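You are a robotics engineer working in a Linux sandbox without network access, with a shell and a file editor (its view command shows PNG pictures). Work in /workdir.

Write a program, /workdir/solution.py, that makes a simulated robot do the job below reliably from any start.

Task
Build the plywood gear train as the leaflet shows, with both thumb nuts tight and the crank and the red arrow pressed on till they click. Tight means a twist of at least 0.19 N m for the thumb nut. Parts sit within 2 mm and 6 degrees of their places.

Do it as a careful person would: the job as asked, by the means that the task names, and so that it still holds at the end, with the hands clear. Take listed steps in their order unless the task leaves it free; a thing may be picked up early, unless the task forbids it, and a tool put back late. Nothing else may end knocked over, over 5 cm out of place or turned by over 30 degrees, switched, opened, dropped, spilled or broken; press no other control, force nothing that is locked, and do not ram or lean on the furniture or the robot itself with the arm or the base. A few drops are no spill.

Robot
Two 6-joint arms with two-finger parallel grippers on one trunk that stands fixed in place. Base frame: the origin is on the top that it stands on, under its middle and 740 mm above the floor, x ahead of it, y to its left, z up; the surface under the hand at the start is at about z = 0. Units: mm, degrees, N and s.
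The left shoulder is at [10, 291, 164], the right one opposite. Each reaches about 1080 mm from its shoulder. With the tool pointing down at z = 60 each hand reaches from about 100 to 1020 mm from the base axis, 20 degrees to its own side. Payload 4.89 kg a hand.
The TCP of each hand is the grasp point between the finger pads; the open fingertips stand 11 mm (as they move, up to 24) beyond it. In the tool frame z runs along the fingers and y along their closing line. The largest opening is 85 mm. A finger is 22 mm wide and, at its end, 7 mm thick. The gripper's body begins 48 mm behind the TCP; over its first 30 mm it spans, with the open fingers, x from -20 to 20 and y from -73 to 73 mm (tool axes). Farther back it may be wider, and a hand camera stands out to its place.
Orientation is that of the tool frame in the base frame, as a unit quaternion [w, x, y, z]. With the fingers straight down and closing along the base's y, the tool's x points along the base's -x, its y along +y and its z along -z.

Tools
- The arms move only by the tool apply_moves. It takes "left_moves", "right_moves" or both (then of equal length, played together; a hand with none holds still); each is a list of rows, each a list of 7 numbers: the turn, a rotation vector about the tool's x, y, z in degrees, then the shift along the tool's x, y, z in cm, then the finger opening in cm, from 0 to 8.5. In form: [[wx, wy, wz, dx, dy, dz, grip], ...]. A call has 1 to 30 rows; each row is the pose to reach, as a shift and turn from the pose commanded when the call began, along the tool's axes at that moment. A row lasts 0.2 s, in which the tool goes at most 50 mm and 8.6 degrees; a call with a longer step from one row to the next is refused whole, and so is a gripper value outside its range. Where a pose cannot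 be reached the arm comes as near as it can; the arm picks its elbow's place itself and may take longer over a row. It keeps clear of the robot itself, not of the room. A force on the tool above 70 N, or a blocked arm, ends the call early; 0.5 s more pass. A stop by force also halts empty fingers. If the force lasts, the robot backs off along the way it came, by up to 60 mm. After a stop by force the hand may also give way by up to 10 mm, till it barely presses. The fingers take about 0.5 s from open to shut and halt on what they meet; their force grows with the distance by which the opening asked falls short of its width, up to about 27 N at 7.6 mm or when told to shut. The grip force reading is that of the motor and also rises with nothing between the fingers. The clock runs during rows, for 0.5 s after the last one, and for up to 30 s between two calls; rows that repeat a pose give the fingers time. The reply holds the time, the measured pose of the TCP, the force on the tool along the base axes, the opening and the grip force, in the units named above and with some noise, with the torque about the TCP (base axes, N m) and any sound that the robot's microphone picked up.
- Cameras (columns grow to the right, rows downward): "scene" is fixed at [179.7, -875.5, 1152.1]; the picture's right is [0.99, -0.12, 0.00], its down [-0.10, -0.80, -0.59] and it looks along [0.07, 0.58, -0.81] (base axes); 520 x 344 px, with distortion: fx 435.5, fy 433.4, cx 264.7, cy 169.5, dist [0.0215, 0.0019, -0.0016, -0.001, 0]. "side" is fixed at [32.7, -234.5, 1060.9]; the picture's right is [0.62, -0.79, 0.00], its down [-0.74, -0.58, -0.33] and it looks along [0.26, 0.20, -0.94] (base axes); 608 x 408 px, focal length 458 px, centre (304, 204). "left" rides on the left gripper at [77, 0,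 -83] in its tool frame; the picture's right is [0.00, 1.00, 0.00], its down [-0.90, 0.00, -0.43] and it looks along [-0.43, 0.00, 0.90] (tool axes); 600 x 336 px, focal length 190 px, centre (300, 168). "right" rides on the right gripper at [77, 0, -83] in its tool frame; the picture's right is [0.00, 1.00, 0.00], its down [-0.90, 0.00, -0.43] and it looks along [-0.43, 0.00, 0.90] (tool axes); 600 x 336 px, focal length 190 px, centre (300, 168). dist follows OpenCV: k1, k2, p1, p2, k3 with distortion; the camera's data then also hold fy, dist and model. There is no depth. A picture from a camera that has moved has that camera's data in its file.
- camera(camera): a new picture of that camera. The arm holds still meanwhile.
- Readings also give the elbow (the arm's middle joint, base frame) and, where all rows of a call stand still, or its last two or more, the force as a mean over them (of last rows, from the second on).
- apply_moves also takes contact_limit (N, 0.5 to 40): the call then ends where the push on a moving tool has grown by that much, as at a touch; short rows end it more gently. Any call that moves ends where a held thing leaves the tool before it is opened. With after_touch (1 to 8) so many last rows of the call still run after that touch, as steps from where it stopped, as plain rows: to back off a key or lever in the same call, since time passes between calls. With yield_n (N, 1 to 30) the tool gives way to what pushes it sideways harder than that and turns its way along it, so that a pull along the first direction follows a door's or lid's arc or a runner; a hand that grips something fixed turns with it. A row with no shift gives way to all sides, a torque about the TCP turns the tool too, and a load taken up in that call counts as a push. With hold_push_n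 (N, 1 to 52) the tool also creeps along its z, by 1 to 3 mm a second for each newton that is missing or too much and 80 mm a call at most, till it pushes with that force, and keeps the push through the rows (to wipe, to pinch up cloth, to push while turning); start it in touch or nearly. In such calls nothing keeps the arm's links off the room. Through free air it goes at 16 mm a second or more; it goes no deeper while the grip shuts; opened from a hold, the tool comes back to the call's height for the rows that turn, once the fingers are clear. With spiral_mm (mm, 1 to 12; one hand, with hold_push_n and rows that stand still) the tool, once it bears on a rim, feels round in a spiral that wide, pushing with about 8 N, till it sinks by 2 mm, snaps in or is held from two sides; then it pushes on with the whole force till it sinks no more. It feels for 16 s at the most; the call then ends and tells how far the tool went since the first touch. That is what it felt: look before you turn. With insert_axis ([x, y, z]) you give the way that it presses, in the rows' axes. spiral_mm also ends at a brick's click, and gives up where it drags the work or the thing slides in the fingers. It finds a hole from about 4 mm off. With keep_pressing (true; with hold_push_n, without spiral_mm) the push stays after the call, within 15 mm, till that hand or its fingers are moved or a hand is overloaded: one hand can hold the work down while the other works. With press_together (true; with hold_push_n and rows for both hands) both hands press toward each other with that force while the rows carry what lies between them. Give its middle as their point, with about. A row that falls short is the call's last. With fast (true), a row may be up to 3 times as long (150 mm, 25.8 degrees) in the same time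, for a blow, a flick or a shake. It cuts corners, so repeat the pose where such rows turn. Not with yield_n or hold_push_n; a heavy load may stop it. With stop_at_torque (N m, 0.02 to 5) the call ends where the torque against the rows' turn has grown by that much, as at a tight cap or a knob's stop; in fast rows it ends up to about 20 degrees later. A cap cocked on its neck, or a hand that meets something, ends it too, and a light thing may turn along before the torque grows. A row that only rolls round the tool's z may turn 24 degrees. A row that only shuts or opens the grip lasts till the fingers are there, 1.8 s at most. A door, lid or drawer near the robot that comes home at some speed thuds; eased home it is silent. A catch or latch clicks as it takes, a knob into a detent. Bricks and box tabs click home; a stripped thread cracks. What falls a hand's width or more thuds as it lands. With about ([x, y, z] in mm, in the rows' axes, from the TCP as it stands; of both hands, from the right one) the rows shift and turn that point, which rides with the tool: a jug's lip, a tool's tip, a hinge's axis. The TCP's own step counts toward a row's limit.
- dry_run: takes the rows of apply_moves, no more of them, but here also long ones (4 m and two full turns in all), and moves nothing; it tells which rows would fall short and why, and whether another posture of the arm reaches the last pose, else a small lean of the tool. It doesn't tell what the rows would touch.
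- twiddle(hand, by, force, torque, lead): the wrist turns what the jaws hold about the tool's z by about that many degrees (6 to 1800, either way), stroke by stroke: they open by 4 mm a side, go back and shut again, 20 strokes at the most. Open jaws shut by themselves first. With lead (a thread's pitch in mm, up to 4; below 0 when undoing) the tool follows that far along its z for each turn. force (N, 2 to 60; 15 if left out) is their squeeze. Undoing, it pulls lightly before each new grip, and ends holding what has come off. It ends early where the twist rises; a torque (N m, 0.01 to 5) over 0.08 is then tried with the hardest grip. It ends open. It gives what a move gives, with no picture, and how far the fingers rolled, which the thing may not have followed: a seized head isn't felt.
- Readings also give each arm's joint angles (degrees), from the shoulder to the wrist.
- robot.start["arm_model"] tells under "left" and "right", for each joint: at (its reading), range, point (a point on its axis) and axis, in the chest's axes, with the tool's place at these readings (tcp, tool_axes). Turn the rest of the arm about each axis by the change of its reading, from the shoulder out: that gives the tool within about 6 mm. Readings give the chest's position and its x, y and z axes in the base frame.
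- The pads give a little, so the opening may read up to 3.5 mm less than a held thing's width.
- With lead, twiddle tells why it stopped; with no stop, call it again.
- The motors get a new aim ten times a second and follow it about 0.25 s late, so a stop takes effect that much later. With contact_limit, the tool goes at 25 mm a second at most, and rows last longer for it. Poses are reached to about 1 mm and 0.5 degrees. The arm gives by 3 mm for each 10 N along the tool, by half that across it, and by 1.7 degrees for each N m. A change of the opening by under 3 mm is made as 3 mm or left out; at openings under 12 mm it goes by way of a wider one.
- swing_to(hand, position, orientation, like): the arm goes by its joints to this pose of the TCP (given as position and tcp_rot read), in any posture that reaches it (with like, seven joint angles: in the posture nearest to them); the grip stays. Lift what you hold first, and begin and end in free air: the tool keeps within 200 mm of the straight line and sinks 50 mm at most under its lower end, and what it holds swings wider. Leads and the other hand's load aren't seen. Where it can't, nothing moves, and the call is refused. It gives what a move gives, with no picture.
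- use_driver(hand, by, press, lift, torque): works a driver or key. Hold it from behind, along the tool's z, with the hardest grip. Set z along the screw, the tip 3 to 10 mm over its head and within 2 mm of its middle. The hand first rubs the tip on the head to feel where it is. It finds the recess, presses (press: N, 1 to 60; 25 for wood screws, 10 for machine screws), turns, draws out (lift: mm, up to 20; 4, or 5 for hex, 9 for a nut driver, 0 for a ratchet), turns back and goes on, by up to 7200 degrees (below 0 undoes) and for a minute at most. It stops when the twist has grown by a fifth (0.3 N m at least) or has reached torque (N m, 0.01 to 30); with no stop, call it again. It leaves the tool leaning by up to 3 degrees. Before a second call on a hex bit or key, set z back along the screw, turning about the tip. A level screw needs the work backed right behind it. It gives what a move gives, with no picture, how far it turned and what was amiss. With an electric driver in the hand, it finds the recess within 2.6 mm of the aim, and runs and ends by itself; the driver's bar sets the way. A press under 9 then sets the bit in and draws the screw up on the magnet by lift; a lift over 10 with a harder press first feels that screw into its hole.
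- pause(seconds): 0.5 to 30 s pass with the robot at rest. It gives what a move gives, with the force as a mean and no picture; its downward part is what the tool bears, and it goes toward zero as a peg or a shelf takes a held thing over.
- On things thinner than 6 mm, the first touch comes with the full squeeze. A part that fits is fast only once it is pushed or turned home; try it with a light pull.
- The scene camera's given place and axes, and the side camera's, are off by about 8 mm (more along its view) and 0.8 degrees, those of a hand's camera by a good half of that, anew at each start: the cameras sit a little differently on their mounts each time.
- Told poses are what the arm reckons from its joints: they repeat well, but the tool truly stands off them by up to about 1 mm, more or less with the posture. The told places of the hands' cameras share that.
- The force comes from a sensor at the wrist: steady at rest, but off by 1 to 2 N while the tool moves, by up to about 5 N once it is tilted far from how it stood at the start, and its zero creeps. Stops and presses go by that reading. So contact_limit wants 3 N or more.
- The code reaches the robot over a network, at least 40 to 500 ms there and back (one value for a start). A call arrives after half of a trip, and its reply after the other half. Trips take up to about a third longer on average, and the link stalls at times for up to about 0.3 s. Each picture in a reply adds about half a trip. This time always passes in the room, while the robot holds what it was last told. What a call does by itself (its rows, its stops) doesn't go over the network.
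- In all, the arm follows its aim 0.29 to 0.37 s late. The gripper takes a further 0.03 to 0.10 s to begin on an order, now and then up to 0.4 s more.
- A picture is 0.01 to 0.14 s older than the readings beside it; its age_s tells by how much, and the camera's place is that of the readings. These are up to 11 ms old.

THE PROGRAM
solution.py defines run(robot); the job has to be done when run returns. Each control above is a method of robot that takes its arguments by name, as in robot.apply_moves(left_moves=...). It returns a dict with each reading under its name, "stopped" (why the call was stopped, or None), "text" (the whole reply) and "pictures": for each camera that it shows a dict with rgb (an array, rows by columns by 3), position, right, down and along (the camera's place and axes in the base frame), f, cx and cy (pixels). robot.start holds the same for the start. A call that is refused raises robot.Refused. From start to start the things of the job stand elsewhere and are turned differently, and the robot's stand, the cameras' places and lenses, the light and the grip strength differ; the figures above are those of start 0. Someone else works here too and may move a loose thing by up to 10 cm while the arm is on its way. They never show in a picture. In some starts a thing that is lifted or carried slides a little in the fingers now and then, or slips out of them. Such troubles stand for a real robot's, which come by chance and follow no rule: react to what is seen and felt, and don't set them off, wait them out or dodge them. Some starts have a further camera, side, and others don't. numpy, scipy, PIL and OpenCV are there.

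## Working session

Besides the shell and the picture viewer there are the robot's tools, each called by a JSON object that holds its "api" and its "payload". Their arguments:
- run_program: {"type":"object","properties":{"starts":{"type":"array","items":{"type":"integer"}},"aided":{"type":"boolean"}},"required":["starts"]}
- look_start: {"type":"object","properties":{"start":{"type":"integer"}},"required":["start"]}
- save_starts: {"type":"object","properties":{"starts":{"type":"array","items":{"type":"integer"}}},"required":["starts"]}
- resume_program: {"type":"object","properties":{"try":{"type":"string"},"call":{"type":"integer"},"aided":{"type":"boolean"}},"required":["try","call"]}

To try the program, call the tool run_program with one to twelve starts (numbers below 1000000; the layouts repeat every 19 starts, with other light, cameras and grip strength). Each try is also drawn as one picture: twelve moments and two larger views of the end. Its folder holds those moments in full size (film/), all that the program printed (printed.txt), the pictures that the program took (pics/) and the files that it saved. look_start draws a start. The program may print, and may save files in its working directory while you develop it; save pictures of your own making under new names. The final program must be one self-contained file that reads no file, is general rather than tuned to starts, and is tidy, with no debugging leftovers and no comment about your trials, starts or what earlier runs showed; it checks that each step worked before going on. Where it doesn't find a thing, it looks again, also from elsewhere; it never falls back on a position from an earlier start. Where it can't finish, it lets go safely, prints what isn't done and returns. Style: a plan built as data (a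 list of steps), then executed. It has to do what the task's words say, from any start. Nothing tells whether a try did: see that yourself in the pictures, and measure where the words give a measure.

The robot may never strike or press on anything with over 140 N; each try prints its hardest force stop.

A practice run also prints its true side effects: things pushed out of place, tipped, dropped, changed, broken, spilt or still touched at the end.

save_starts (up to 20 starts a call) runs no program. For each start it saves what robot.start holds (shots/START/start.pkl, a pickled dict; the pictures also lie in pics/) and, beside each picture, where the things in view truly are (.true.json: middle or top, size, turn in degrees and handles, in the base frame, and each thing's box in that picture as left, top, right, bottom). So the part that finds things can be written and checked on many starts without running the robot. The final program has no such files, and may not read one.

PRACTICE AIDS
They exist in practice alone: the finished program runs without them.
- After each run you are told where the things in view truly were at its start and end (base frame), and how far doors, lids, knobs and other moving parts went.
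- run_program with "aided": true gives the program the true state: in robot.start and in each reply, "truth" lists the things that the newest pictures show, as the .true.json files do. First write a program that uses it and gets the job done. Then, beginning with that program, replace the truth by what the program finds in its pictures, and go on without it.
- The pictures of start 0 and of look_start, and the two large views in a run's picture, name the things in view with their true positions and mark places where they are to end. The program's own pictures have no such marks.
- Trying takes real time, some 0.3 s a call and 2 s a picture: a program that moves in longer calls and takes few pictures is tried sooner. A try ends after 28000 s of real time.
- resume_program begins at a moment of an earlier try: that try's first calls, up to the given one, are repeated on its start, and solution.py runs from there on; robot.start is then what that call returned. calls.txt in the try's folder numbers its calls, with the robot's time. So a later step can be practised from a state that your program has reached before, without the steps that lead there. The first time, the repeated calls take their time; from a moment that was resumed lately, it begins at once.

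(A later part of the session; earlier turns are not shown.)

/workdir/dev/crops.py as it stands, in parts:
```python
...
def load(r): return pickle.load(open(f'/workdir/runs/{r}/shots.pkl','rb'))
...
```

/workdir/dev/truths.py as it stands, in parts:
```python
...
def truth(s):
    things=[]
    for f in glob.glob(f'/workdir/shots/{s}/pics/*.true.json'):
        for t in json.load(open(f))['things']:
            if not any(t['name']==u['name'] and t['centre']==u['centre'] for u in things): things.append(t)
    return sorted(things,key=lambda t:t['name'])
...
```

```bash
cd /workdir; cat src/b_shapes.py
```

```text
# ----------------------------------------------------------------------------
# The kit. A part's frame lies on its underside, on its axis; the base's x runs
# away from the end that its white arrow points to.
# ----------------------------------------------------------------------------

PLATE_TOP = 20.0
WASHER_TOP = 21.8
BRIDGE_SEAT = 56.0
NUT_SEAT = 62.0
SHOULDER = 79.8
SQUARE_TOP = 90.8
BOARD_TOP = 16.0
CRADLE_TOP = 25.0
AXLES = (-63.9, -21.3, 21.3, 63.9)
AXLE_TOPS = (46.0, 62.0, 62.0, 58.5)
POSTS = (-111.9, 111.9)
POST_TOP = 74.0


def circle(radius, x=0.0, y=0.0, corners=24):
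    angle = np.arange(corners) * 2 * np.pi / corners
    return np.column_stack([x + radius * np.cos(angle), y + radius * np.sin(angle)])


def oblong(hx, hy, corner=0.0):
    return np.array([(sx * (hx - corner), sy * (hy - corner)) + corner * toward(start + a)[:2]
                     for sx, sy, start in ((1, 1, 0), (-1, 1, 90), (-1, -1, 180), (1, -1, 270))
                     for a in ((0, 30, 60, 90) if corner else (0,))])


def cog(teeth, flank, phase):
    """A wheel's outline; the flank lists (radius, half width) from a tooth's root to its tip."""
    tooth = [(r, -w) for r, w in flank] + flank[::-1]
    return np.array([r * toward(phase + k * 360 / teeth + math.degrees(math.asin(w / r)))[:2]
                     for k in range(teeth) for r, w in tooth])


SMALL_WHEEL = cog(10, [(11.4, 2.2), (15.0, 2.2), (17.5, 0.65)], 0)
BIG_WHEEL = cog(18, [(23.3, 2.65), (27.0, 2.15), (29.45, 0.68)], 10)


class Shape:
    """What a camera can see of a thing: sharp edges, round walls, painted spots, and its bulk."""

    def __init__(self, spacing=2.0):
        self.spacing = spacing
        self.edges = np.zeros((0, 13))
        self.walls = np.zeros((0, 5))
        self.spots = {}
        self.solids = []

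    def line(self, a, b, face, other):
        """An edge, seen where one of the two faces that meet at it is."""
        a, b = np.asarray(a, float), np.asarray(b, float)
        count = max(1, round(norm(b - a) / self.spacing))
        rows = [np.r_[a + (b - a) * (k + 0.5) / count, unit(b - a), face, other, norm(b - a) / count]
                for k in range(count)]
        self.edges = np.vstack([self.edges, rows])

    def rim(self, outline, z, face=Z, walled=False, closed=True):
        corners = np.column_stack([outline, np.full(len(outline), z)])
        for a, b in zip(corners, np.roll(corners, -1, 0) if closed else corners[1:]):
            self.line(a, b, face, np.cross(unit(b - a), Z) if walled else face)

    def wall(self, radius, z0, z1, x=0.0, y=0.0):
        """A round wall, whose outline depends on the eye."""
        count = max(2, round((z1 - z0) / self.spacing))
        rows = [(x, y, z0 + (z1 - z0) * (k + 0.5) / count, radius, (z1 - z0) / count) for k in range(count)]
        self.walls = np.vstack([self.walls, rows])

    def paint(self, colour, points, normals, area):
        rows = np.column_stack([points, np.broadcast_to(normals, np.shape(points)),
                                np.full(len(points), area / len(points))])
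        self.spots[colour] = np.vstack([self.spots.get(colour, np.zeros((0, 7))), rows])

    def paint_ring(self, colour, inner, outer, z, face=Z, y=0.0):
        k = np.arange(24)
        radius = np.sqrt(inner ** 2 + (outer ** 2 - inner ** 2) * (k + 0.5) / len(k))
        points = np.column_stack([radius * np.cos(2.4 * k), y + radius * np.sin(2.4 * k), np.full(len(k), z)])
        self.paint(colour, points, face, np.pi * (outer ** 2 - inner ** 2))

    def paint_wall(self, colour, radius, z0, z1, y=0.0):
        k = np.arange(24)
        normals = np.column_stack([np.cos(2.4 * k), np.sin(2.4 * k), np.zeros(len(k))])
        points = normals * radius + np.outer(z0 + (z1 - z0) * (k + 0.5) / len(k), Z) + y * Y
        self.paint(colour, points, normals, 2 * np.pi * radius * (z1 - z0))

    def paint_patch(self, colour, xs, ys, z, face=Z):
        points = [(x, y, z) for x in np.linspace(*xs) for y in np.linspace(*ys)]
        self.paint(colour, np.array(points), face, (xs[1] - xs[0]) * (ys[1] - ys[0]))

    def drum(self, colour, radius, height, hole, chamfer=0.0):
        self.wall(radius, chamfer, height - chamfer)
        self.paint_wall(colour, radius, 0, height)
        self.solids.append(cylinder(radius, 0, height))
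        for z, face in ((0, -Z), (height, Z)):
            self.rim(circle(radius), z - chamfer * face[2], face, walled=True)
            self.rim(hole, z, face)
            self.paint_ring(colour, norm(hole[0]), radius, z, face)

    def wheel(self, colour, outline, z0, covered=3.5):
        radii = np.hypot(*outline.T)
        self.solids.append(cylinder(radii.max(), z0, z0 + 6))
        for z, face, inner in ((z0, -Z, 3.5), (z0 + 6, Z, covered)):
            self.rim(outline, z, face)
            self.paint_ring(colour, inner, radii.min() + 1.5, z, face)

    def shaft(self, shoulder):
        top = shoulder + 11
        self.wall(7, 6, shoulder - 1.4)
        self.paint_wall("wood", 7, 6, shoulder)
        self.rim(circle(7, corners=16), shoulder - 1.4, walled=True)
        self.rim(circle(3.2, corners=10), 0, -Z)
        self.rim(oblong(3.1, 3.95), top)
        for sx, sy in itertools.product((-1, 1), repeat=2):
            self.line((4 * sx, 3.95 * sy, shoulder), (4 * sx, 3.95 * sy, top - 1), sx * X, sy * Y)
        self.solids += [cylinder(7, 6, shoulder - 1), box(-4, 4, -4, 4, shoulder - 1, top - 0.5)]

    def outline(self, eyes):
        """For each eye in the shape's frame: edge points, their directions and their seen lengths."""
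        shape = (len(eyes), len(self.edges), 3)
        points, along = np.broadcast_to(self.edges[:, :3], shape), np.broadcast_to(self.edges[:, 3:6], shape)
        sight = unit(eyes[:, None] - points)
        facing = np.maximum((sight * self.edges[:, 6:9]).sum(2), (sight * self.edges[:, 9:12]).sum(2))
        parts = [(points, along, (facing > 0.12) * self.edges[:, 12])]
        offset = eyes[:, None, :2] - self.walls[:, :2]
        radius, far = self.walls[:, 3], np.linalg.norm(offset, axis=2) + 1e-6
        for side in (-1, 1):
            angle = np.arctan2(offset[..., 1], offset[..., 0]) + side * np.arccos(np.minimum(1, radius / far))
            points = self.walls[:, :3] + radius[:, None] * np.stack([np.cos(angle), np.sin(angle), 0 * angle], 2)
            parts.append((points, np.broadcast_to(Z, points.shape), (far > 2 * radius) * self.walls[:, 4]))
        return [np.concatenate(column, 1) for column in zip(*parts)]

    def hull(self):
        """Points on the outside of the bulk."""
        points = []
        for solid in self.solids:
            hx, hy, hz = solid.half
            ring = circle(hx, corners=16) if solid.round else [
                (x, y) for x in np.linspace(-hx, hx, 2 + int(hx / 6)) for y in (-hy, hy)]
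            levels = np.linspace(-hz, hz, 2 + int(hz / 8))
            points.append(apply(solid.pose, [(x, y, z) for x, y in ring for z in levels]))
        return np.vstack(points)


def ring_shape(colour, radius, height, chamfer=0.0):
    shape = Shape()
    shape.drum(colour, radius, height, circle(3.55, corners=10), chamfer)
    return shape


def shaft_gear_shape(colour, outline, shoulder):
    shape = Shape(2.5)
    shape.wheel(colour, outline, 0, covered=7.5)
    shape.shaft(shoulder)
    return shape


def double_gear_shape():
    shape = Shape(3.0)
    shape.wheel("wood", BIG_WHEEL, 0, covered=17)
    shape.wheel("yellow", SMALL_WHEEL, 9)
    shape.spots["yellow"] = shape.spots["yellow"][shape.spots["yellow"][:, 5] > 0]
    shape.rim(circle(3.1, corners=10), 0, -Z)
    shape.rim(circle(3.1, corners=10), 15)
    return shape


def pointer_shape(colour, outline):
    """A hub with a square hole and a flat arm that points along -y."""
    shape = Shape()
    shape.drum(colour, 11, 12, oblong(4, 4))
    shape.edges = shape.edges[(shape.edges[:, 2] > 0) | (shape.edges[:, 1] > outline[0][1] + 0.5)]
    for z, face in ((0, -Z), (6, Z)):
        shape.rim(np.array(outline, float), z, face, walled=True, closed=False)
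        shape.paint_patch(colour, (-3, 3, 2), (-27, -12, 5), z, face)
    return shape


def arrow_shape():
    shape = pointer_shape("red", [(-4, -10.2), (-4, -20), (-8, -20), (0, -33.2), (8, -20), (4, -20), (4, -10.2)])
    shape.solids += [box(-4, 4, -29, -10, 0, 6), box(-7, 7, -23, -20, 0, 6), box(-1, 1, -33, -29, 0, 6)]
    return shape


def crank_shape():
    shape = pointer_shape("brown", [(-6, -9.2), (-6, -24.6), (-7, -28), (-5, -33), (0, -35),
                                    (5, -33), (7, -28), (6, -24.6), (6, -9.2)])
    shape.wall(6, 6, 21, y=-28)
    shape.rim(circle(6, y=-28, corners=14), 21, walled=True)
    shape.paint_ring("brown", 0, 6, 22, y=-28)
    shape.paint_wall("brown", 6, 6, 22, y=-28)
    shape.solids += [box(-6, 6, -34, -10, 0, 6), cylinder(6, 6, 21.5, y=-28)]
    return shape


def bridge_shape():
    shape = Shape(3.5)
    bosses = (POSTS[0], AXLES[0], AXLES[3], POSTS[1])
    side = [POSTS[0] * X + 14 * toward(a) for a in np.linspace(180, 308, 9)]
    for x in bosses[1:3]:
        side += [x * X + 14 * toward(a) for a in np.linspace(232, 308, 6)]
    side += [POSTS[1] * X + 14 * toward(a) for a in np.linspace(232, 360, 9)[:-1]]
    outline = np.vstack([side, -np.array(side)])[:, :2]
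    for z, face in ((0, -Z), (6, Z)):
        shape.rim(outline, z, face)
        shape.paint_patch("wood", (-120, 120, 17), (-9, 9, 2), z, face)
        for x in AXLES + POSTS:
            shape.rim(circle(7.3 if x in bosses[1:3] else 3.2, x, corners=10), z, face)
    shape.solids += [box(-126, 126, -11, 11, 0, 6)] + [cylinder(14, 0, 6, x) for x in bosses]
    return shape


def base_shape():
    shape = Shape(4.0)
    shape.rim(oblong(133, 45, 8), PLATE_TOP)
    shape.solids.append(box(-133, 133, -45, 45, 0, PLATE_TOP))
    shape.paint_patch("brown", (-126, 126, 12), (-24, 38, 4), PLATE_TOP)
    shape.paint_patch("white", (-78, -46, 5), (-36, -34, 2), PLATE_TOP)
    shape.spacing = 2.5
    shape.rim(np.array([(-85.3, -35), (-71.3, -41.5), (-71.3, -37.5), (-43.8, -37.5),
                        (-43.8, -32.5), (-71.3, -32.5), (-71.3, -28.5)]), PLATE_TOP)
    for x in AXLES:
        shape.rim(circle(6.95, x, corners=16), WASHER_TOP)
    shape.spacing = 4.0
    for x, top in zip(AXLES + POSTS, AXLE_TOPS + (POST_TOP, POST_TOP)):
        shape.wall(2.9, WASHER_TOP + 2, top - 2, x)
        shape.solids.append(cylinder(3, PLATE_TOP, top, x))
    return shape


def board_shape(hx, hy, cradle=False):
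    shape = Shape(8.0)
    shape.rim(oblong(hx, hy, 6), BOARD_TOP)
    shape.paint_patch("grey", (8 - hx, hx - 8, 8), (8 - hy, hy - 8, 6), BOARD_TOP)
    shape.solids.append(box(-hx, hx, -hy, hy, 0, BOARD_TOP))
    if cradle:
        shape.solids += [box(x - 4, x + 4, 45, 79, BOARD_TOP, CRADLE_TOP + 4) for x in (-39, 39)]
    return shape


def leaflet_shape():
    """The sheet leans back along y from its lower edge, on a stand."""
    shape = Shape(10.0)
    lean = turn([63, 0, 0])
    corners = apply(lean, [(-210, 0, 0), (210, 0, 0), (210, 297, 0), (-210, 297, 0)])
    for a, b in zip(corners, np.roll(corners, -1, 0)):
        shape.line(a, b, lean[:3, 2], lean[:3, 2])
    spots = [(x, y, 0) for x in np.linspace(-203, 203, 12) for y in (5, 100, 190, 280)]
    shape.paint("paper", apply(lean, spots), lean[:3, 2], 420 * 297)
    shape.solids += [box(-210, 210, 0, 297, -4, 0).moved(lean), box(-150, 150, 70, 193, 0, 130)]
    return shape


@dataclass(eq=False)
class Kind:
    """A kind of thing: its shape, its symmetry and where the fingers take it."""
    name: str
    shape: Shape
    period: float = 360.0       # it looks the same after this turn about z; 0 if it is round
    reversible: bool = False    # it is the same upside down
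    width: float = 0.0          # across the grip
    zone: tuple = (0.0, 0.0)    # the heights at which the pads may bear
    closings: tuple = tuple(range(0, 360, 15))

    def __post_init__(self):
        self.hull = self.shape.hull()
        self.height = self.hull[:, 2].max()
        self.middle = (self.hull.min(0) + self.hull.max(0)) / 2
        self.radius = np.linalg.norm(self.hull - self.middle, axis=1).max()


BASE = Kind("base", base_shape())
LEAFLET = Kind("leaflet", leaflet_shape())
GEAR_BOARD = Kind("gear board", board_shape(125, 90), 180)
BRIDGE_BOARD = Kind("bridge board", board_shape(135, 90, cradle=True))
SHORT_SPACER = Kind("short spacer", ring_shape("green", 10, 9), 0, True, 20, (0, 9))
TALL_SPACER = Kind("tall spacer", ring_shape("white", 10, 18), 0, True, 20, (0, 18))
SLEEVE = Kind("pillar sleeve", ring_shape("black", 9, 36), 0, True, 18, (0, 36))
NUT = Kind("thumb nut", ring_shape("brass", 12.7, 12, chamfer=0.9), 0, True, 25.5, (1, 11))
PINION = Kind("drive pinion", shaft_gear_shape("yellow", SMALL_WHEEL, 58), 180, False, 14, (8, 56))
OUTPUT_GEAR = Kind("output gear", shaft_gear_shape("blue", BIG_WHEEL, 40), 180, False, 14, (8, 38))
DOUBLE_GEAR = Kind("double gear", double_gear_shape(), 180, False, 33.7, (9, 15), tuple(range(18, 360, 36)))
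BRIDGE = Kind("bridge plate", bridge_shape(), 180, True, 22.2, (0, 6), (90, 270))
CRANK = Kind("crank", crank_shape(), 360, False, 22, (0, 12), (0, 180, 20, 160, 200, 340))
ARROW = Kind("arrow", arrow_shape(), 360, False, 22, (0, 12), (0, 180, 20, 160, 200, 340))
```

```bash
cd /workdir; cat src/c_arm.py; cat dev/shape0.py
```

```text
# ----------------------------------------------------------------------------
# The arms: their kinematics and their bulk.
# ----------------------------------------------------------------------------

UPPER_ARM, FOREARM, ARM_OFFSET, WRIST_LINK, TOOL_LENGTH = 425.0, 392.0, 134.0, 100.0, 242.0
CAMERA_MOUNT = frame(Y, (-0.9026, 0, -0.4305), (-0.4305, 0, 0.9026), (77, 0, -83))
OPEN = 85.0


def tip_reach(opening):
    """How far the fingertips stand beyond the TCP; they swing on a link as they shut."""
    return math.sqrt(57.5 ** 2 - (opening / 2 - 5.7) ** 2) - 33.35


def pointing_down(position, camera_side, lean=0.0):
    """A tool pose with its camera toward that heading; a positive lean puts the fingers under it."""
    return shift(position) @ turn(camera_side * Z) @ turn((180 - lean) * Y) @ turn(180 * Z)


def finger_solids(opening):
    tip, y = tip_reach(opening), opening / 2
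    solids = [box(-20, 20, -40, 40, -110, -48)]
    for s in (-1, 1):
        solids += [box(-11, 11, s * y, s * (y + 9), tip - 44, tip),
                   box(-18, 18, s * (y - 1), s * (y + 32), tip - 90, tip - 40)]
    return solids


def hand_balls(opening):
    """Balls (x, y, z, radius) in the tool's frame that cover the gripper and its camera."""
    tip, y = tip_reach(opening), opening / 2
    balls = [(x, s * (y + out), tip - back, 0) for s in (-1, 1) for x in (-11, -4, 4, 11)
             for back, out in ((0, 0), (0, 7), (6, 0), (9, 8.5), (18, 0), (18, 9), (28, 9))]
    for s in (-1, 1):
        balls += [(x, s * (y + out), tip - 50, 13) for x in (-8, 8) for out in (8, 24)]
        balls += [(0, s * (y + 20), tip - 72, 25), (0, s * 52, -78, 27), (0, s * 16, -68, 25)]
    balls += [(0, 0, -115, 50), (0, 0, -160, 46), (-42, 0, -104, 34), (80, 0, -101, 30), (55, 0, -122, 22)]
    return np.array(balls, float)


def placed(poses, balls):
    """The balls in each of the poses."""
    centres = np.einsum("nij,kj->nki", poses[:, :3, :3], balls[:, :3]) + poses[:, None, :3, 3]
    return np.concatenate([centres, np.broadcast_to(balls[:, 3:], centres.shape[:2] + (1,))], 2)


def ball_gaps(a, b):
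    """For each pose, the least gap between two sets of balls."""
    apart = np.linalg.norm(a[:, :, None, :3] - b[:, None, :, :3], axis=3)
    return (apart - a[:, :, None, 3] - b[:, None, :, 3]).min((1, 2))


def solid_gaps(balls, solids):
    """For each pose, the least gap between its balls and the table or the solids."""
    gaps = (balls[..., 2] - balls[..., 3]).min(1)
    low = (balls[..., :3] - balls[..., 3:]).min((0, 1)) - 20
    high = (balls[..., :3] + balls[..., 3:]).max((0, 1)) + 20
    for solid in solids:
        extent = np.abs(solid.pose[:3, :3]) @ solid.half
        if (solid.pose[:3, 3] + extent > low).all() and (solid.pose[:3, 3] - extent < high).all():
            gaps = np.minimum(gaps, (solid.distance(balls[..., :3]) - balls[..., 3]).min(1))
    return gaps


class Arm:
    """One arm. The sums are those of the right arm; the left one is its mirror image."""

    def __init__(self, name, start):
        model = start["arm_model"][name]
        self.name = name
        self.side = 1 if name == "left" else -1
        self.mirror = np.array([1.0, -self.side, 1.0])
        self.root = np.array(model["point"][0]) + start["chest position"]
        self.limits = np.delete(np.array(model["range"]), 2, 0) + (3, -3)
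        self.home = pointing_down((300, self.root[1] + 60 * self.side, 250), 180 + 25 * self.side)
        self.mount = CAMERA_MOUNT
        self.camera_offsets = []
        self.load = None
        self.read(start)
        self.grip = min(OPEN, self.opening)

    def read(self, reply):
        w, x, y, z = reply[self.name + "_tcp_rot"]
        self.pose = shift(reply[self.name + "_position"])
        self.pose[:3, :3] = Rotation.from_quat([x, y, z, w]).as_matrix()
        self.opening = reply[self.name + "_width"]
        self.squeeze = reply[self.name + "_finger_force"]
        self.force = np.array(reply[self.name + "_force"])

    def _plane(self, wrists):
        """The arm's swing, and the directions along and across its plane."""
        away = (wrists - self.root) * self.mirror
        far = np.maximum(np.hypot(away[:, 0], away[:, 1]), ARM_OFFSET)
        swing = np.arctan2(away[:, 1], away[:, 0]) - np.arcsin(ARM_OFFSET / far)
        ahead = np.column_stack([np.cos(swing), np.sin(swing), 0 * swing])
        return swing, ahead, np.cross(Z, ahead)

    def wrist_coordinates(self, poses):
        """The wrist's place, its link's slope and its last two joints, for each tool pose."""
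        wrists = poses[:, :3, 3] - TOOL_LENGTH * poses[:, :3, 2]
        _, ahead, across = self._plane(wrists)
        x, z = poses[:, :3, 0] * self.mirror, poses[:, :3, 2] * self.mirror
        link = unit(np.cross(z, across))
        angles = [np.arctan2((link * ahead).sum(1), link[:, 2]), np.arccos((z * across).sum(1).clip(-1, 1)),
                  np.arctan2((np.cross(x, link) * z).sum(1), -(link * x).sum(1))]
        return np.column_stack([wrists, *np.degrees(angles)])

    def poses_at(self, coordinates):
        _, ahead, across = self._plane(coordinates[:, :3])
        slope, bend, roll = np.radians(coordinates[:, 3:]).T[..., None]
        link = ahead * np.sin(slope) + Z * np.cos(slope)
        z = across * np.cos(bend) + np.cross(across, link) * np.sin(bend)
        x = -link * np.cos(roll) - np.cross(z, link) * np.sin(roll)
        x, z = x * self.mirror, z * self.mirror
        poses = np.tile(np.eye(4), (len(x), 1, 1))
        poses[:, :3] = np.stack([x, np.cross(z, x), z, coordinates[:, :3] + TOOL_LENGTH * z], 2)
        return poses

    def posture(self, poses):
        """Joint angles, whether they can be had, and balls that cover the links, for each pose."""
        coordinates = self.wrist_coordinates(poses)
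        swing, ahead, across = self._plane(coordinates[:, :3])
        slope = np.radians(coordinates[:, 3:4])
        link = ahead * np.sin(slope) + Z * np.cos(slope)
        wrist = (coordinates[:, :3] - self.root) * self.mirror
        end = wrist - WRIST_LINK * link - ARM_OFFSET * across
        out, up = (end * ahead).sum(1), end[:, 2]
        cosine = (out ** 2 + up ** 2 - UPPER_ARM ** 2 - FOREARM ** 2) / (2 * UPPER_ARM * FOREARM)
        bend = np.arccos(cosine.clip(-1, 1))
        lift = np.arctan2(out, up) - np.arctan2(FOREARM * np.sin(bend), UPPER_ARM + FOREARM * np.cos(bend))
        joints = np.column_stack([np.degrees([swing, lift, bend, lift + bend - slope[:, 0] + np.pi / 2]).T,
                                  coordinates[:, 4:]])
        possible = ((joints >= self.limits[:, 0]) & (joints <= self.limits[:, 1])).all(1)
        possible &= (joints[:, 2] > 20) & (np.abs(joints[:, 4] - 90) < 72) & (out > 30)
        elbow = UPPER_ARM * (ahead * np.sin(lift)[:, None] + Z * np.cos(lift)[:, None])
        z = poses[:, :3, 2] * self.mirror
        balls = [(0 * end - Z * down, radius) for down, radius in ((150, 78), (105, 68), (55, 63), (0, 63))]
        balls += [(across * y, 63) for y in (50, 100, 150)]
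        balls += [(across * 138 + elbow * k, 53) for k in np.linspace(0.14, 1, 8)]
        balls += [(elbow + across * y, 60) for y in (80, 20)]
        balls += [(elbow + (end - elbow) * k + across * 7, 42) for k in np.linspace(0.15, 1, 8)]
        balls += [(end + across * y, 44) for y in (-10, 65, 130)]
        balls += [(wrist - link * 50, 42), (wrist, 46), (wrist - z * 20, 44), (wrist + z * 45, 42)]
        return joints, possible, np.stack([np.column_stack([centre * self.mirror + self.root,
                                                            np.full(len(end), radius)])
                                           for centre, radius in balls], 1)

    def balls(self):
        """The whole arm as it stands."""
        pose = self.pose[None]
        return np.concatenate([self.posture(pose)[2], placed(pose, hand_balls(self.opening)[::-1][:27])], 1)

    def reaches(self, poses, opening, other, solids):
        """Which poses the arm can take while its links keep clear of itself, the other arm and the solids."""
        _, possible, links = self.posture(poses)
        hand = hand_balls(opening)
        hand = placed(poses, np.vstack([hand[hand[:, 3] > 15], (0, 0, 0, 22 + opening / 2.5)]))
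        return (possible & (ball_gaps(hand, links[:, :25]) > 12)
                & (ball_gaps(links[:, 26:], links[:, :13]) > 8)
                & (ball_gaps(np.concatenate([links[:, 9:], hand], 1), other) > 25)
                & (solid_gaps(links[:, 15:], solids) > 15))
# development copy of the shape tools, with free dimensions
exec(open('/workdir/src/a_geometry.py').read())
def circle(r,x=0.,y=0.,n=None,phase=0.):
    n=n or 32
    a=np.radians(phase+np.arange(n)*360/n); return np.c_[x+r*np.cos(a),y+r*np.sin(a)]
def cog(n,levels,phase=0.):
    side=[(r,-math.asin(w/r)) for r,w in levels]+[(r,math.asin(w/r)) for r,w in levels[::-1]]
    return np.array([[r*math.cos(a+math.radians(phase+k*360/n)),r*math.sin(a+math.radians(phase+k*360/n))] for k in range(n) for r,a in side])
def rounded(hx,hy,r):
    return np.array([[sx*(hx-r)+r*math.cos(math.radians(a0+a)),sy*(hy-r)+r*math.sin(math.radians(a0+a))] for sx,sy,a0 in((1,1,0),(-1,1,90),(-1,-1,180),(1,-1,270)) for a in(0,30,60,90)])
class Shape:
    def __init__(s): s.E=[]; s.rounds=[]; s.solids=[]
    def rim(s,poly,z,up=1,hole=False,n=None,side=True):
        a,b=poly,np.roll(poly,-1,0)
        for i,(p,q) in enumerate(zip(a,b)):
            k=n[i] if n is not None else 1
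            t=np.r_[unit(q-p),0]; o=np.array([t[1],-t[0],0])*(-1 if hole else 1)
            for j in range(k): s.E.append(np.r_[p+(q-p)*(j+.5)/k,z,t,up*Z,o if side else up*Z])
        return s
    def line(s,p,q,A,B,k):
        p,q=np.array(p,float),np.array(q,float)
        for j in range(k): s.E.append(np.r_[p+(q-p)*(j+.5)/k,unit(q-p),A,B])
    def edges(s,eye):
        E=np.array(s.E); P,T,A,B=E[:,:3],E[:,3:6],E[:,6:9],E[:,9:12]
        v=unit(eye-P); ok=((v*A).sum(1)>0.12)|((v*B).sum(1)>0.12)
        Ps,Ts,oks=[P],[T],[ok]
        for x,y,r,z0,z1,k in s.rounds:
            d=eye[:2]-[x,y]; L=norm(d); a=math.atan2(d[1],d[0]); b=math.acos(min(1,r/L))
            for sg in(-1,1):
                Ps.append(np.c_[np.full(k,x+r*math.cos(a+sg*b)),np.full(k,y+r*math.sin(a+sg*b)),np.linspace(z0,z1,k+2)[1:-1]]); Ts.append(np.tile(Z,(k,1))); oks.append(np.full(k,L>2*r))
        return np.vstack(Ps),np.vstack(Ts),np.concatenate(oks)
FING=[box(-14,14,41,75,-90,13),box(-14,14,-75,-41,-90,13)]
MOUNT=frame([0,1,0],[-.9026,0,-.4305],[-.4305,0,.9026],[77,0,-83])
class View:
    def __init__(s,p):
        s.told=frame(p['right'],p['down'],p['along'],p['position']); s.f=p['f']; s.c=np.array([p['cx'],p['cy']])-.5; s.hand=p['cam']; s.rgb=p['rgb']
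        im=cv2.GaussianBlur(p['rgb'].astype('f4'),(0,0),0.6)
        s.gx=cv2.Scharr(im,-1,1,0)/32; s.gy=cv2.Scharr(im,-1,0,1)/32
        s.tool=s.told@inverse(MOUNT)
    def px(s,Pc): return Pc[:,:2]/Pc[:,2:]*s.f+s.c
def look(im,uv):
    return cv2.remap(im,uv[...,0].astype('f4'),uv[...,1].astype('f4'),cv2.INTER_CUBIC,borderMode=cv2.BORDER_REPLICATE)
def match(view,uv,n,width):
    s=np.arange(-round(5*width+2),round(5*width+2)+1)*.5
    q=uv[:,None]+s[None,:,None]*n[:,None]
    gx,gy=look(view.gx,q),look(view.gy,q)
    d2=((gx*n[:,None,None,0]+gy*n[:,None,None,1])**2).sum(2); t2=(gx**2+gy**2).sum(2)
    d=np.sqrt(d2); peak=(d[:,1:-1]>=d[:,:-2])&(d[:,1:-1]>=d[:,2:])
    q=(d/(d+12)*(d2/(t2+1e-6))**2)[:,1:-1]*peak
    k=(q*np.exp(-.5*(s[1:-1]/width)**2)).argmax(1); i=np.arange(len(k))
    a,b,c=d[i,k],d[i,k+1],d[i,k+2]
    return s[k+1]+.25*(a-c)/np.minimum(a-2*b+c,-1e-6)*peak[i,k],q[i,k]
def fit(pairs,x0,prior,widths,verbose=False):
    """pairs(x) -> list of (view, camera pose, shape, pose)"""
    x=np.array(x0,float); prior=np.array(prior,float)
    for width in widths:
        obs=[]
        for view,cam,shape,pose in pairs(x):
            T=inverse(cam)@pose; eye=inverse(T)[:3,3]; P,Tn,ok=shape.edges(eye)
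            for so in shape.solids: ok&=~so.hides(eye,P,-.4)
            for so in FING: ok&=~so.moved(inverse(pose)@view.tool).hides(eye,P,4)
            Pc=apply(T,P); ok&=Pc[:,2]>20; Pc[:,2]=np.maximum(Pc[:,2],1); uv=view.px(Pc); ok&=(uv>4).all(1)&(uv<[595,331]).all(1)
            if not ok.any(): obs.append(None); continue
            t=view.px(apply(T,P[ok]+Tn[ok]*.1))-uv[ok]; t=unit(t); n=np.c_[t[:,1],-t[:,0]]
            off,q=match(view,uv[ok],n,width)
            obs.append((ok,uv[ok]+n*off[:,None],n,q/(1+(off/(width*.6))**2),off,uv[ok]))
        def res(x):
            r=[]
            for o,(view,cam,shape,pose) in zip(obs,pairs(x)):
                if o is None: continue
                T=inverse(cam)@pose; P=shape.edges(inverse(T)[:3,3])[0][o[0]]
                r.append(((view.px(apply(T,P))-o[1])*o[2]).sum(1)*np.sqrt(o[3]))
            return np.r_[np.concatenate(r),(x-x0)/prior]
        r=res(x); J=np.column_stack([(res(x+.01*e)-r)/.01 for e in np.eye(len(x))])
        x=x-np.linalg.solve(J.T@J,J.T@r)
    off=np.concatenate([o[4] for o in obs if o]); w=np.concatenate([o[3] for o in obs if o])
    if verbose: print('rms',np.sqrt((w*off**2).sum()/w.sum()).round(3),'support',w.mean().round(2),'n',len(w))
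    return x,obs,np.sqrt(np.diag(np.linalg.inv(J.T@J)))*.3
def draw(view,o,k=4,pad=12):
    im=cv2.resize(view.rgb[...,::-1].copy(),None,fx=k,fy=k,interpolation=cv2.INTER_CUBIC)
    if o is None: return im
    for p,w in zip(o[5],o[3]): cv2.circle(im,tuple(np.round((p+.5)*k-.5).astype(int)),1,(255,0,255) if w>.2 else (255,255,0),-1)
    a=np.maximum(o[5].min(0)-pad,0)*k; b=(o[5].max(0)+pad)*k
    return im[int(a[1]):int(b[1]),int(a[0]):int(b[0])]
def sheet(ims,n,w,h):
    out=[]
    for im in ims:
        k=min(w/im.shape[1],h/im.shape[0]); im=cv2.resize(im,None,fx=k,fy=k,interpolation=cv2.INTER_AREA if k<1 else cv2.INTER_CUBIC)[:h,:w]
        t=np.zeros((h,w,3),'u1'); t[:im.shape[0],:im.shape[1]]=im; out.append(t)
    while len(out)%n: out.append(out[0]*0)
    return np.vstack([np.hstack(out[i:i+n]) for i in range(0,len(out),n)])
```

```bash
cd /workdir; cat solution.py; cat dev/ex_base.py; cat dev/truths.py; cat dev/m2.py; cat dev/crops.py; python -c "
import pickle
s=pickle.load(open('shots/10/start.pkl','rb'))
print(s.keys()); print({k:(v if k!='rgb' else v.shape) for k,v in s['pictures']['left'].items()}); print({k:(v if k!='rgb' else v.shape) for k,v in s['pictures']['scene'].items()})
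"; python -c "
import sys; sys.path.insert(0,'dev')
from truths import truth
for t in truth(10): print(t)
"
```

```text
import numpy as np, time, pickle, math
from scipy.spatial.transform import Rotation as Rot
def quat_R(q): return Rot.from_quat([q[1],q[2],q[3],q[0]]).as_matrix()
def Rz(a): return Rot.from_euler('z',a,degrees=True).as_matrix()
def Ry(a): return Rot.from_euler('y',a,degrees=True).as_matrix()
def Rx(a): return Rot.from_euler('x',a,degrees=True).as_matrix()
DOWN=np.diag([-1.,1,-1])
def down(yaw,pitch=0): return Rz(yaw)@DOWN@Ry(pitch)
class Bot:
    def __init__(s,robot):
        s.r=robot; s.last=robot.start; s.cmd={}; s.grip={}; s.shots=[]
        for h in('left','right'):
            s.cmd[h]=s.pose(h); s.grip[h]=min(85,s.last[h+'_width'])
    def pose(s,h): return np.array(s.last[h+'_position'],float),quat_R(s.last[h+'_tcp_rot'])
    def go(s,h,p=None,R=None,grip=None,step=45,dstep=8,hold=0,**kw):
        p0,R0=s.cmd[h]; p=p0 if p is None else np.array(p,float); R=R0 if R is None else R
        if grip is not None: s.grip[h]=grip
        w=Rot.from_matrix(R0.T@R).as_rotvec(degrees=True); d=R0.T@(p-p0)
        n=max(1,int(np.ceil(max(np.linalg.norm(w)/dstep,np.linalg.norm(d)/step))))
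        if n+hold>30:
            pm=(p0+p)/2; Rm=R0@Rot.from_rotvec(w/2,degrees=True).as_matrix()
            s.go(h,pm,Rm,None,step,dstep,0,**kw); return s.go(h,p,R,None,step,dstep,hold,**kw)
        rows=[list(map(float,np.r_[w*min(1,k/n),d*min(1,k/n)/10,s.grip[h]/10])) for k in range(1,n+1+hold)]
        t=time.time(); s.last=s.r.apply_moves(**{h+'_moves':rows},**kw)
        s.cmd[h]=(p,R)
        pm,Rm=s.pose(h)
        print('go',h,np.round(p,1),'n',n,'err',np.round(pm-p,1),np.round(Rot.from_matrix(R.T@Rm).as_rotvec(degrees=True),2),'F',s.last[h+'_force'],'w',s.last[h+'_width'],'st',s.last['stopped'],'clk',s.last['clock'],'rt %.1f'%(time.time()-t),list(s.last.get('pictures',{})),s.last[h+'_joint angles'])
        if s.last['stopped'] or np.linalg.norm(pm-p)>5: print(s.last['text']); s.cmd[h]=(pm,Rm)
        return s.last
    def shot(s,h,tag=''):
        t=time.time(); r=s.r.camera(camera=h)
        p=dict(r['pictures'][h]); p['tag']=tag; p['cam']=h
        if h in s.cmd: p['tcp']=s.pose(h); p['width']=s.last[h+'_width']; p['joints']=s.last[h+'_joint angles']
        p['truth']=r.get('truth')
        s.shots.append(p); print('shot',len(s.shots)-1,tag,'rt %.1f'%(time.time()-t))
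        return r
    def save(s): pickle.dump(s.shots,open('shots.pkl','wb'))
import sys
CAM=np.array([77,0,-83.])
def run(robot):
    sys.stdout=open('log.txt','w')
    b=Bot(robot); h='right'
    def rep(tag):
        p,R=b.pose(h); print(tag,'err',np.round(p-b.cmd[h][0],1),np.round(Rot.from_matrix(b.cmd[h][1].T@R).as_rotvec(degrees=True),2),b.last[h+'_force'],b.last['clock'])
    def campose():
        r=robot.camera(camera=h); p=r['pictures'][h]; print('  cam',np.round(p['position']-b.cmd[h][1]@CAM-b.cmd[h][0],1))
    for k in('left','right'):
        p=b.cmd[k][0].copy(); p[2]=340; b.go(k,p)
    b.go('left',[330,300,250],down(0))
    b.go(h,[400,-520,120],down(0))
    for i in range(3): campose()
    for i in range(4): b.last=robot.pause(seconds=.5); rep('pause')
    for i in range(3): b.go(h); 
    for d in([.5,0,0],[.5,0,0],[-.5,0,0],[-.5,0,0],[0,.5,0],[0,-.5,0],[0,0,-5],[0,0,-5],[0,0,-20],[0,0,20],[0,0,-20],[20,0,0],[-20,0,0]):
        b.go(h,b.cmd[h][0]+d,step=5); campose()
    b.go(h,[450,-560,40],grip=20,hold=3)
    b.go(h,[450,-560,15],step=2,contact_limit=4)
    b.last=robot.pause(seconds=.5); rep('pause')
    b.go(h,b.cmd[h][0]+[0,0,10]); b.go(h,grip=0,hold=3)
    b.go(h,[450,-560,15],step=1,contact_limit=4)
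    b.go(h,b.cmd[h][0]+[0,0,10]); b.go(h,grip=60,hold=3)
    b.go(h,[450,-560,10],step=5,contact_limit=4)
    b.go(h,b.cmd[h][0]+[0,0,10]); b.go(h,grip=20,hold=3)
    r=robot.apply_moves(right_moves=[[0,0,0,0,0,0,2]]*5,hold_push_n=10); print(r['text'])
    b.last=r; b.cmd[h]=b.pose(h)
    b.go(h,[450,-560,200],grip=25)
    b.go(h,[300,-60,200],down(0))
    R=Rz(-90)@Ry(-65)@DOWN
    b.go('left',np.array([330,130,290])-R@CAM,R,hold=1); b.shot('left')
    b.go(h,None,down(90),hold=1); b.shot('left')
    b.go(h,grip=85,hold=3); b.shot('left')
    b.save(); sys.stdout.flush()
import numpy as np, time, pickle, math
from scipy.spatial.transform import Rotation as Rot
def quat_R(q): return Rot.from_quat([q[1],q[2],q[3],q[0]]).as_matrix()
def Rz(a): return Rot.from_euler('z',a,degrees=True).as_matrix()
def Ry(a): return Rot.from_euler('y',a,degrees=True).as_matrix()
def Rx(a): return Rot.from_euler('x',a,degrees=True).as_matrix()
DOWN=np.diag([-1.,1,-1])
def down(yaw,pitch=0): return Rz(yaw)@DOWN@Ry(pitch)
class Bot:
    def __init__(s,robot):
        s.r=robot; s.last=robot.start; s.cmd={}; s.grip={}; s.shots=[]
        for h in('left','right'):
            s.cmd[h]=s.pose(h); s.grip[h]=min(85,s.last[h+'_width'])
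    def pose(s,h): return np.array(s.last[h+'_position'],float),quat_R(s.last[h+'_tcp_rot'])
    def go(s,h,p=None,R=None,grip=None,step=45,dstep=8,hold=0,**kw):
        p0,R0=s.cmd[h]; p=p0 if p is None else np.array(p,float); R=R0 if R is None else R
        if grip is not None: s.grip[h]=grip
        w=Rot.from_matrix(R0.T@R).as_rotvec(degrees=True); d=R0.T@(p-p0)
        n=max(1,int(np.ceil(max(np.linalg.norm(w)/dstep,np.linalg.norm(d)/step))))
        if n+hold>30:
            pm=(p0+p)/2; Rm=R0@Rot.from_rotvec(w/2,degrees=True).as_matrix()
            s.go(h,pm,Rm,None,step,dstep,0,**kw); return s.go(h,p,R,None,step,dstep,hold,**kw)
        rows=[list(map(float,np.r_[w*min(1,k/n),d*min(1,k/n)/10,s.grip[h]/10])) for k in range(1,n+1+hold)]
        t=time.time(); s.last=s.r.apply_moves(**{h+'_moves':rows},**kw)
        s.cmd[h]=(p,R)
        pm,Rm=s.pose(h)
        print('go',h,np.round(p,1),'n',n,'err',np.round(pm-p,1),np.round(Rot.from_matrix(R.T@Rm).as_rotvec(degrees=True),2),'F',s.last[h+'_force'],'w',s.last[h+'_width'],'st',s.last['stopped'],'clk',s.last['clock'],'rt %.1f'%(time.time()-t),list(s.last.get('pictures',{})),s.last[h+'_joint angles'])
        if s.last['stopped'] or np.linalg.norm(pm-p)>5: print(s.last['text']); s.cmd[h]=(pm,Rm)
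        return s.last
    def shot(s,h,tag=''):
        t=time.time(); r=s.r.camera(camera=h)
        p=dict(r['pictures'][h]); p['tag']=tag; p['cam']=h
        if h in s.cmd: p['tcp']=s.pose(h); p['width']=s.last[h+'_width']; p['joints']=s.last[h+'_joint angles']
        p['truth']=r.get('truth')
        s.shots.append(p); print('shot',len(s.shots)-1,tag,'rt %.1f'%(time.time()-t))
        return r
    def save(s): pickle.dump(s.shots,open('shots.pkl','wb'))
import json,glob,pickle
def truth(s):
    things=[]
    for f in glob.glob(f'/workdir/shots/{s}/pics/*.true.json'):
        for t in json.load(open(f))['things']:
            if not any(t['name']==u['name'] and t['centre']==u['centre'] for u in things): things.append(t)
    return sorted(things,key=lambda t:t['name'])
if __name__=='__main__':
  for s in range(19):
    st=pickle.load(open(f'/workdir/shots/{s}/start.pkl','rb'))
    print('==',s,st['left_position'],st['right_position'],st['chest position'],list(st['pictures']))
    for t in truth(s): print('  ',t['name'],t['centre'],t['size'],t['yaw'],t['tilt'],t['foot_top_z'], {k:v for k,v in t.items() if k not in('name','centre','size','yaw','tilt','foot_top_z','box')} or '')
exec(open('/workdir/dev/m1.py').read().split("if __name__")[0])
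D.update(top=20,a1=-63.9,a2=-21.3,a3=21.3,a4=63.9,p1=-111.9,p2=111.9,wz=1.8,pr=2.9,h1=46,h2=62,h3=62,h4=58.5,ax0=-85.3,ax1=-71.3,ax2=-43.8,aw=2.5,ah=6.5)
mounts={}
for run,b0 in(('004_start10',(295,71,33)),('004_start0',(287,-39,170))):
    S=load(run)
    for hand in('left','right'):
        V=[View(s) for s in S if s['tag']=='gear train base' and s['cam']==hand]
        v0=tuple(D.values())
        def pairs(x,V=V[:5],pins=False): return [(v,v.told@nudge(x[3:9]),base(v0,pins),flat(b0[0]+x[0],b0[1]+x[1],0,b0[2]+x[2])) for v in V]
        x,obs,sd=fit(pairs,np.zeros(9),[1,1,1,5,5,8,.5,.5,.5],[10,10,8,6,4,3,2,1.5,1,1]);
        x,obs,sd=fit(lambda x:pairs(x,V,True),x,[1,1,1,5,5,8,.5,.5,.5],[2,1.5,1,1],True); print(run,hand,x.round(2))
        mounts[run,hand]=nudge(x[3:])
pickle.dump(mounts,open('dev/mounts.pkl','wb'))
def rect(v,cam,pose,z,half,k):
    U,W=np.meshgrid(np.arange(-half,half,1/k),np.arange(half,-half,-1/k))
    uv=v.px(apply(inverse(cam)@pose,np.c_[U.ravel(),W.ravel(),np.full(U.size,z)])).reshape(U.shape+(2,))
    im=look(v.rgb[...,::-1].copy(),uv)
    for u in range(-30,31,5):
        cv2.line(im,(int((u+half)*k),0),(int((u+half)*k),8 if u%10 else 16),(255,0,255),1); cv2.line(im,(0,int((half-u)*k)),(8 if u%10 else 16,int((half-u)*k)),(255,0,255),1)
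    cv2.drawMarker(im,(int(half*k),int(half*k)),(255,0,255),0,8,1)
    return im
S=load('004_start10'); ims=[]
for i,pose,z in((13,flat(355,390,16,-108),15),(14,flat(355,390,16,-108),6),(11,flat(334,234.5,16,69),6),(9,flat(334,234.5,16,69),69),(16,flat(415,252,16,-64),6),(15,flat(415,252,16,-64),51),(42,flat(300,-307,16,-59),12),(45,flat(277,-181,16,106),6)):
    v=View(S[i]); ims.append(rect(v,v.told@mounts['004_start10',v.hand],pose,z,32,7))
cv2.imwrite('v/a.png',sheet(ims,4,448,448))
import pickle,cv2,numpy as np,sys
def load(r): return pickle.load(open(f'/workdir/runs/{r}/shots.pkl','rb'))
def tile(ims,n):
    h,w=ims[0].shape[:2]
    while len(ims)%n: ims.append(np.zeros_like(ims[0]))
    return np.vstack([np.hstack(ims[i:i+n]) for i in range(0,len(ims),n)])
if __name__=='__main__':
    S=load('004_start10')
    print([(i,s['tag']) for i,s in enumerate(S)])
    print([(i,s['tag']) for i,s in enumerate(load('004_start0'))])
    for s in S[:3]+S[-2:]:
        p,R=s['tcp']; print(R.T@(s['position']-p),R.T@s['right'],R.T@s['along'],s['f'])
    cv2.imwrite('v/a.png',tile([cv2.resize(S[i]['rgb'][...,::-1],None,fx=1.5,fy=1.5,interpolation=cv2.INTER_CUBIC) for i in (0,3,5,8)],2))
dict_keys(['stopped', 'text', 'clock', 'left_position', 'left_tcp_rot', 'left_force', 'left_wrist_torque', 'left_width', 'left_finger_force', 'left_joint angles', 'left_elbow', 'right_position', 'right_tcp_rot', 'right_force', 'right_wrist_torque', 'right_width', 'right_finger_force', 'right_joint angles', 'right_elbow', 'chest position', 'chest axes', 'pictures', 'arm_model'])
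{'position': array([502.5, 303.9, 398.3]), 'right': array([ 0.    ,  1.    , -0.0011]), 'down': array([9.027e-01, 4.000e-04, 4.303e-01]), 'along': array([ 4.303e-01, -9.000e-04, -9.027e-01]), 'f': 189.7, 'cx': 300.0, 'cy': 168.0, 'age_s': 0.025, 'rgb': (336, 600, 3)}
{'position': array([ 102.6, -704.8,  714.7]), 'right': array([ 0.9364, -0.3508,  0.    ]), 'down': array([-0.2545, -0.6794, -0.6882]), 'along': array([ 0.2415,  0.6445, -0.7255]), 'f': 467.8, 'cx': 264.7, 'cy': 169.5, 'fy': 465.5, 'dist': array([ 0.0215,  0.0019, -0.0016, -0.001 ,  0.    ]), 'model': 'radial', 'age_s': 0.019, 'rgb': (344, 520, 3)}
{'name': 'arrow', 'centre': [277.0, -181.0, 22.0], 'size': [22.0, 44.0, 12.0], 'yaw': 106.0, 'tilt': 0, 'foot_top_z': [16.0, 28.0], 'box': [283, 257, 298, 266]}
{'name': 'bridge parts board', 'centre': [330.0, -271.0, 13.0], 'size': [270.0, 180.0, 25.0], 'yaw': -89.0, 'tilt': 0, 'foot_top_z': [0.0, 25.0], 'box': [262, 251, 341, 335]}
{'name': 'bridge plate', 'centre': [392.0, -270.0, 28.0], 'size': [252.0, 28.0, 6.0], 'yaw': -89.0, 'tilt': 0, 'foot_top_z': [25.0, 31.0], 'box': [316, 254, 336, 324]}
{'name': 'crank', 'centre': [300.0, -307.0, 27.0], 'size': [22.0, 46.0, 22.0], 'yaw': -59.0, 'tilt': 0, 'foot_top_z': [16.0, 38.0], 'box': [282, 289, 299, 300]}
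{'name': 'double gear', 'centre': [355.0, 390.0, 24.0], 'size': [59.0, 59.0, 15.0], 'yaw': -108.0, 'tilt': 0, 'foot_top_z': [16.0, 31.0], 'box': [332, 149, 348, 159]}
{'name': 'double gear', 'centre': [168.0, 274.0, 8.0], 'size': [59.0, 59.0, 15.0], 'yaw': -83.0, 'tilt': 0, 'foot_top_z': [0.0, 15.0], 'box': [275, 166, 292, 177]}
{'name': 'drive pinion', 'centre': [334.0, 235.0, 50.0], 'size': [35.0, 34.0, 69.0], 'yaw': 69.0, 'tilt': 0, 'foot_top_z': [16.0, 85.0], 'box': [324, 162, 334, 182]}
{'name': 'gear train base', 'centre': [295.0, 71.0, 37.0], 'size': [266.0, 90.0, 74.0], 'yaw': 33.0, 'tilt': 0, 'foot_top_z': [0.0, 74.0], 'box': [267, 185, 353, 230]}
{'name': 'gear train leaflet', 'centre': [585.0, 99.0, 133.0], 'size': [420.0, 193.0, 265.0], 'yaw': -85.0, 'tilt': 0, 'foot_top_z': [0.0, 265.0], 'box': [370, 110, 439, 263]}
{'name': 'output gear', 'centre': [415.0, 252.0, 41.0], 'size': [59.0, 59.0, 51.0], 'yaw': -64.0, 'tilt': 0, 'foot_top_z': [16.0, 67.0], 'box': [344, 166, 362, 184]}
{'name': 'pillar sleeve', 'centre': [337.0, -389.0, 34.0], 'size': [18.0, 18.0, 36.0], 'yaw': 17.0, 'tilt': 0, 'foot_top_z': [16.0, 52.0], 'box': [295, 310, 302, 325]}
{'name': 'pillar sleeve', 'centre': [288.0, -227.0, 34.0], 'size': [18.0, 18.0, 36.0], 'yaw': -83.0, 'tilt': 0, 'foot_top_z': [16.0, 52.0], 'box': [288, 263, 294, 277]}
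{'name': 'short spacer', 'centre': [196.0, 411.0, 5.0], 'size': [20.0, 20.0, 9.0], 'yaw': 129.0, 'tilt': 0, 'foot_top_z': [0.0, 9.0]}
{'name': 'tall spacer', 'centre': [311.0, 325.0, 25.0], 'size': [20.0, 20.0, 18.0], 'yaw': -127.0, 'tilt': 0, 'foot_top_z': [16.0, 34.0], 'box': [323, 158, 329, 165]}
{'name': 'thumb nut', 'centre': [198.0, -139.0, 6.0], 'size': [26.0, 26.0, 12.0], 'yaw': 92.0, 'tilt': 0, 'foot_top_z': [0.0, 12.0], 'box': [262, 248, 271, 256]}
{'name': 'thumb nut', 'centre': [370.0, -86.0, 6.0], 'size': [26.0, 26.0, 12.0], 'yaw': 36.0, 'tilt': 0, 'foot_top_z': [0.0, 12.0], 'box': [322, 242, 331, 250]}
```

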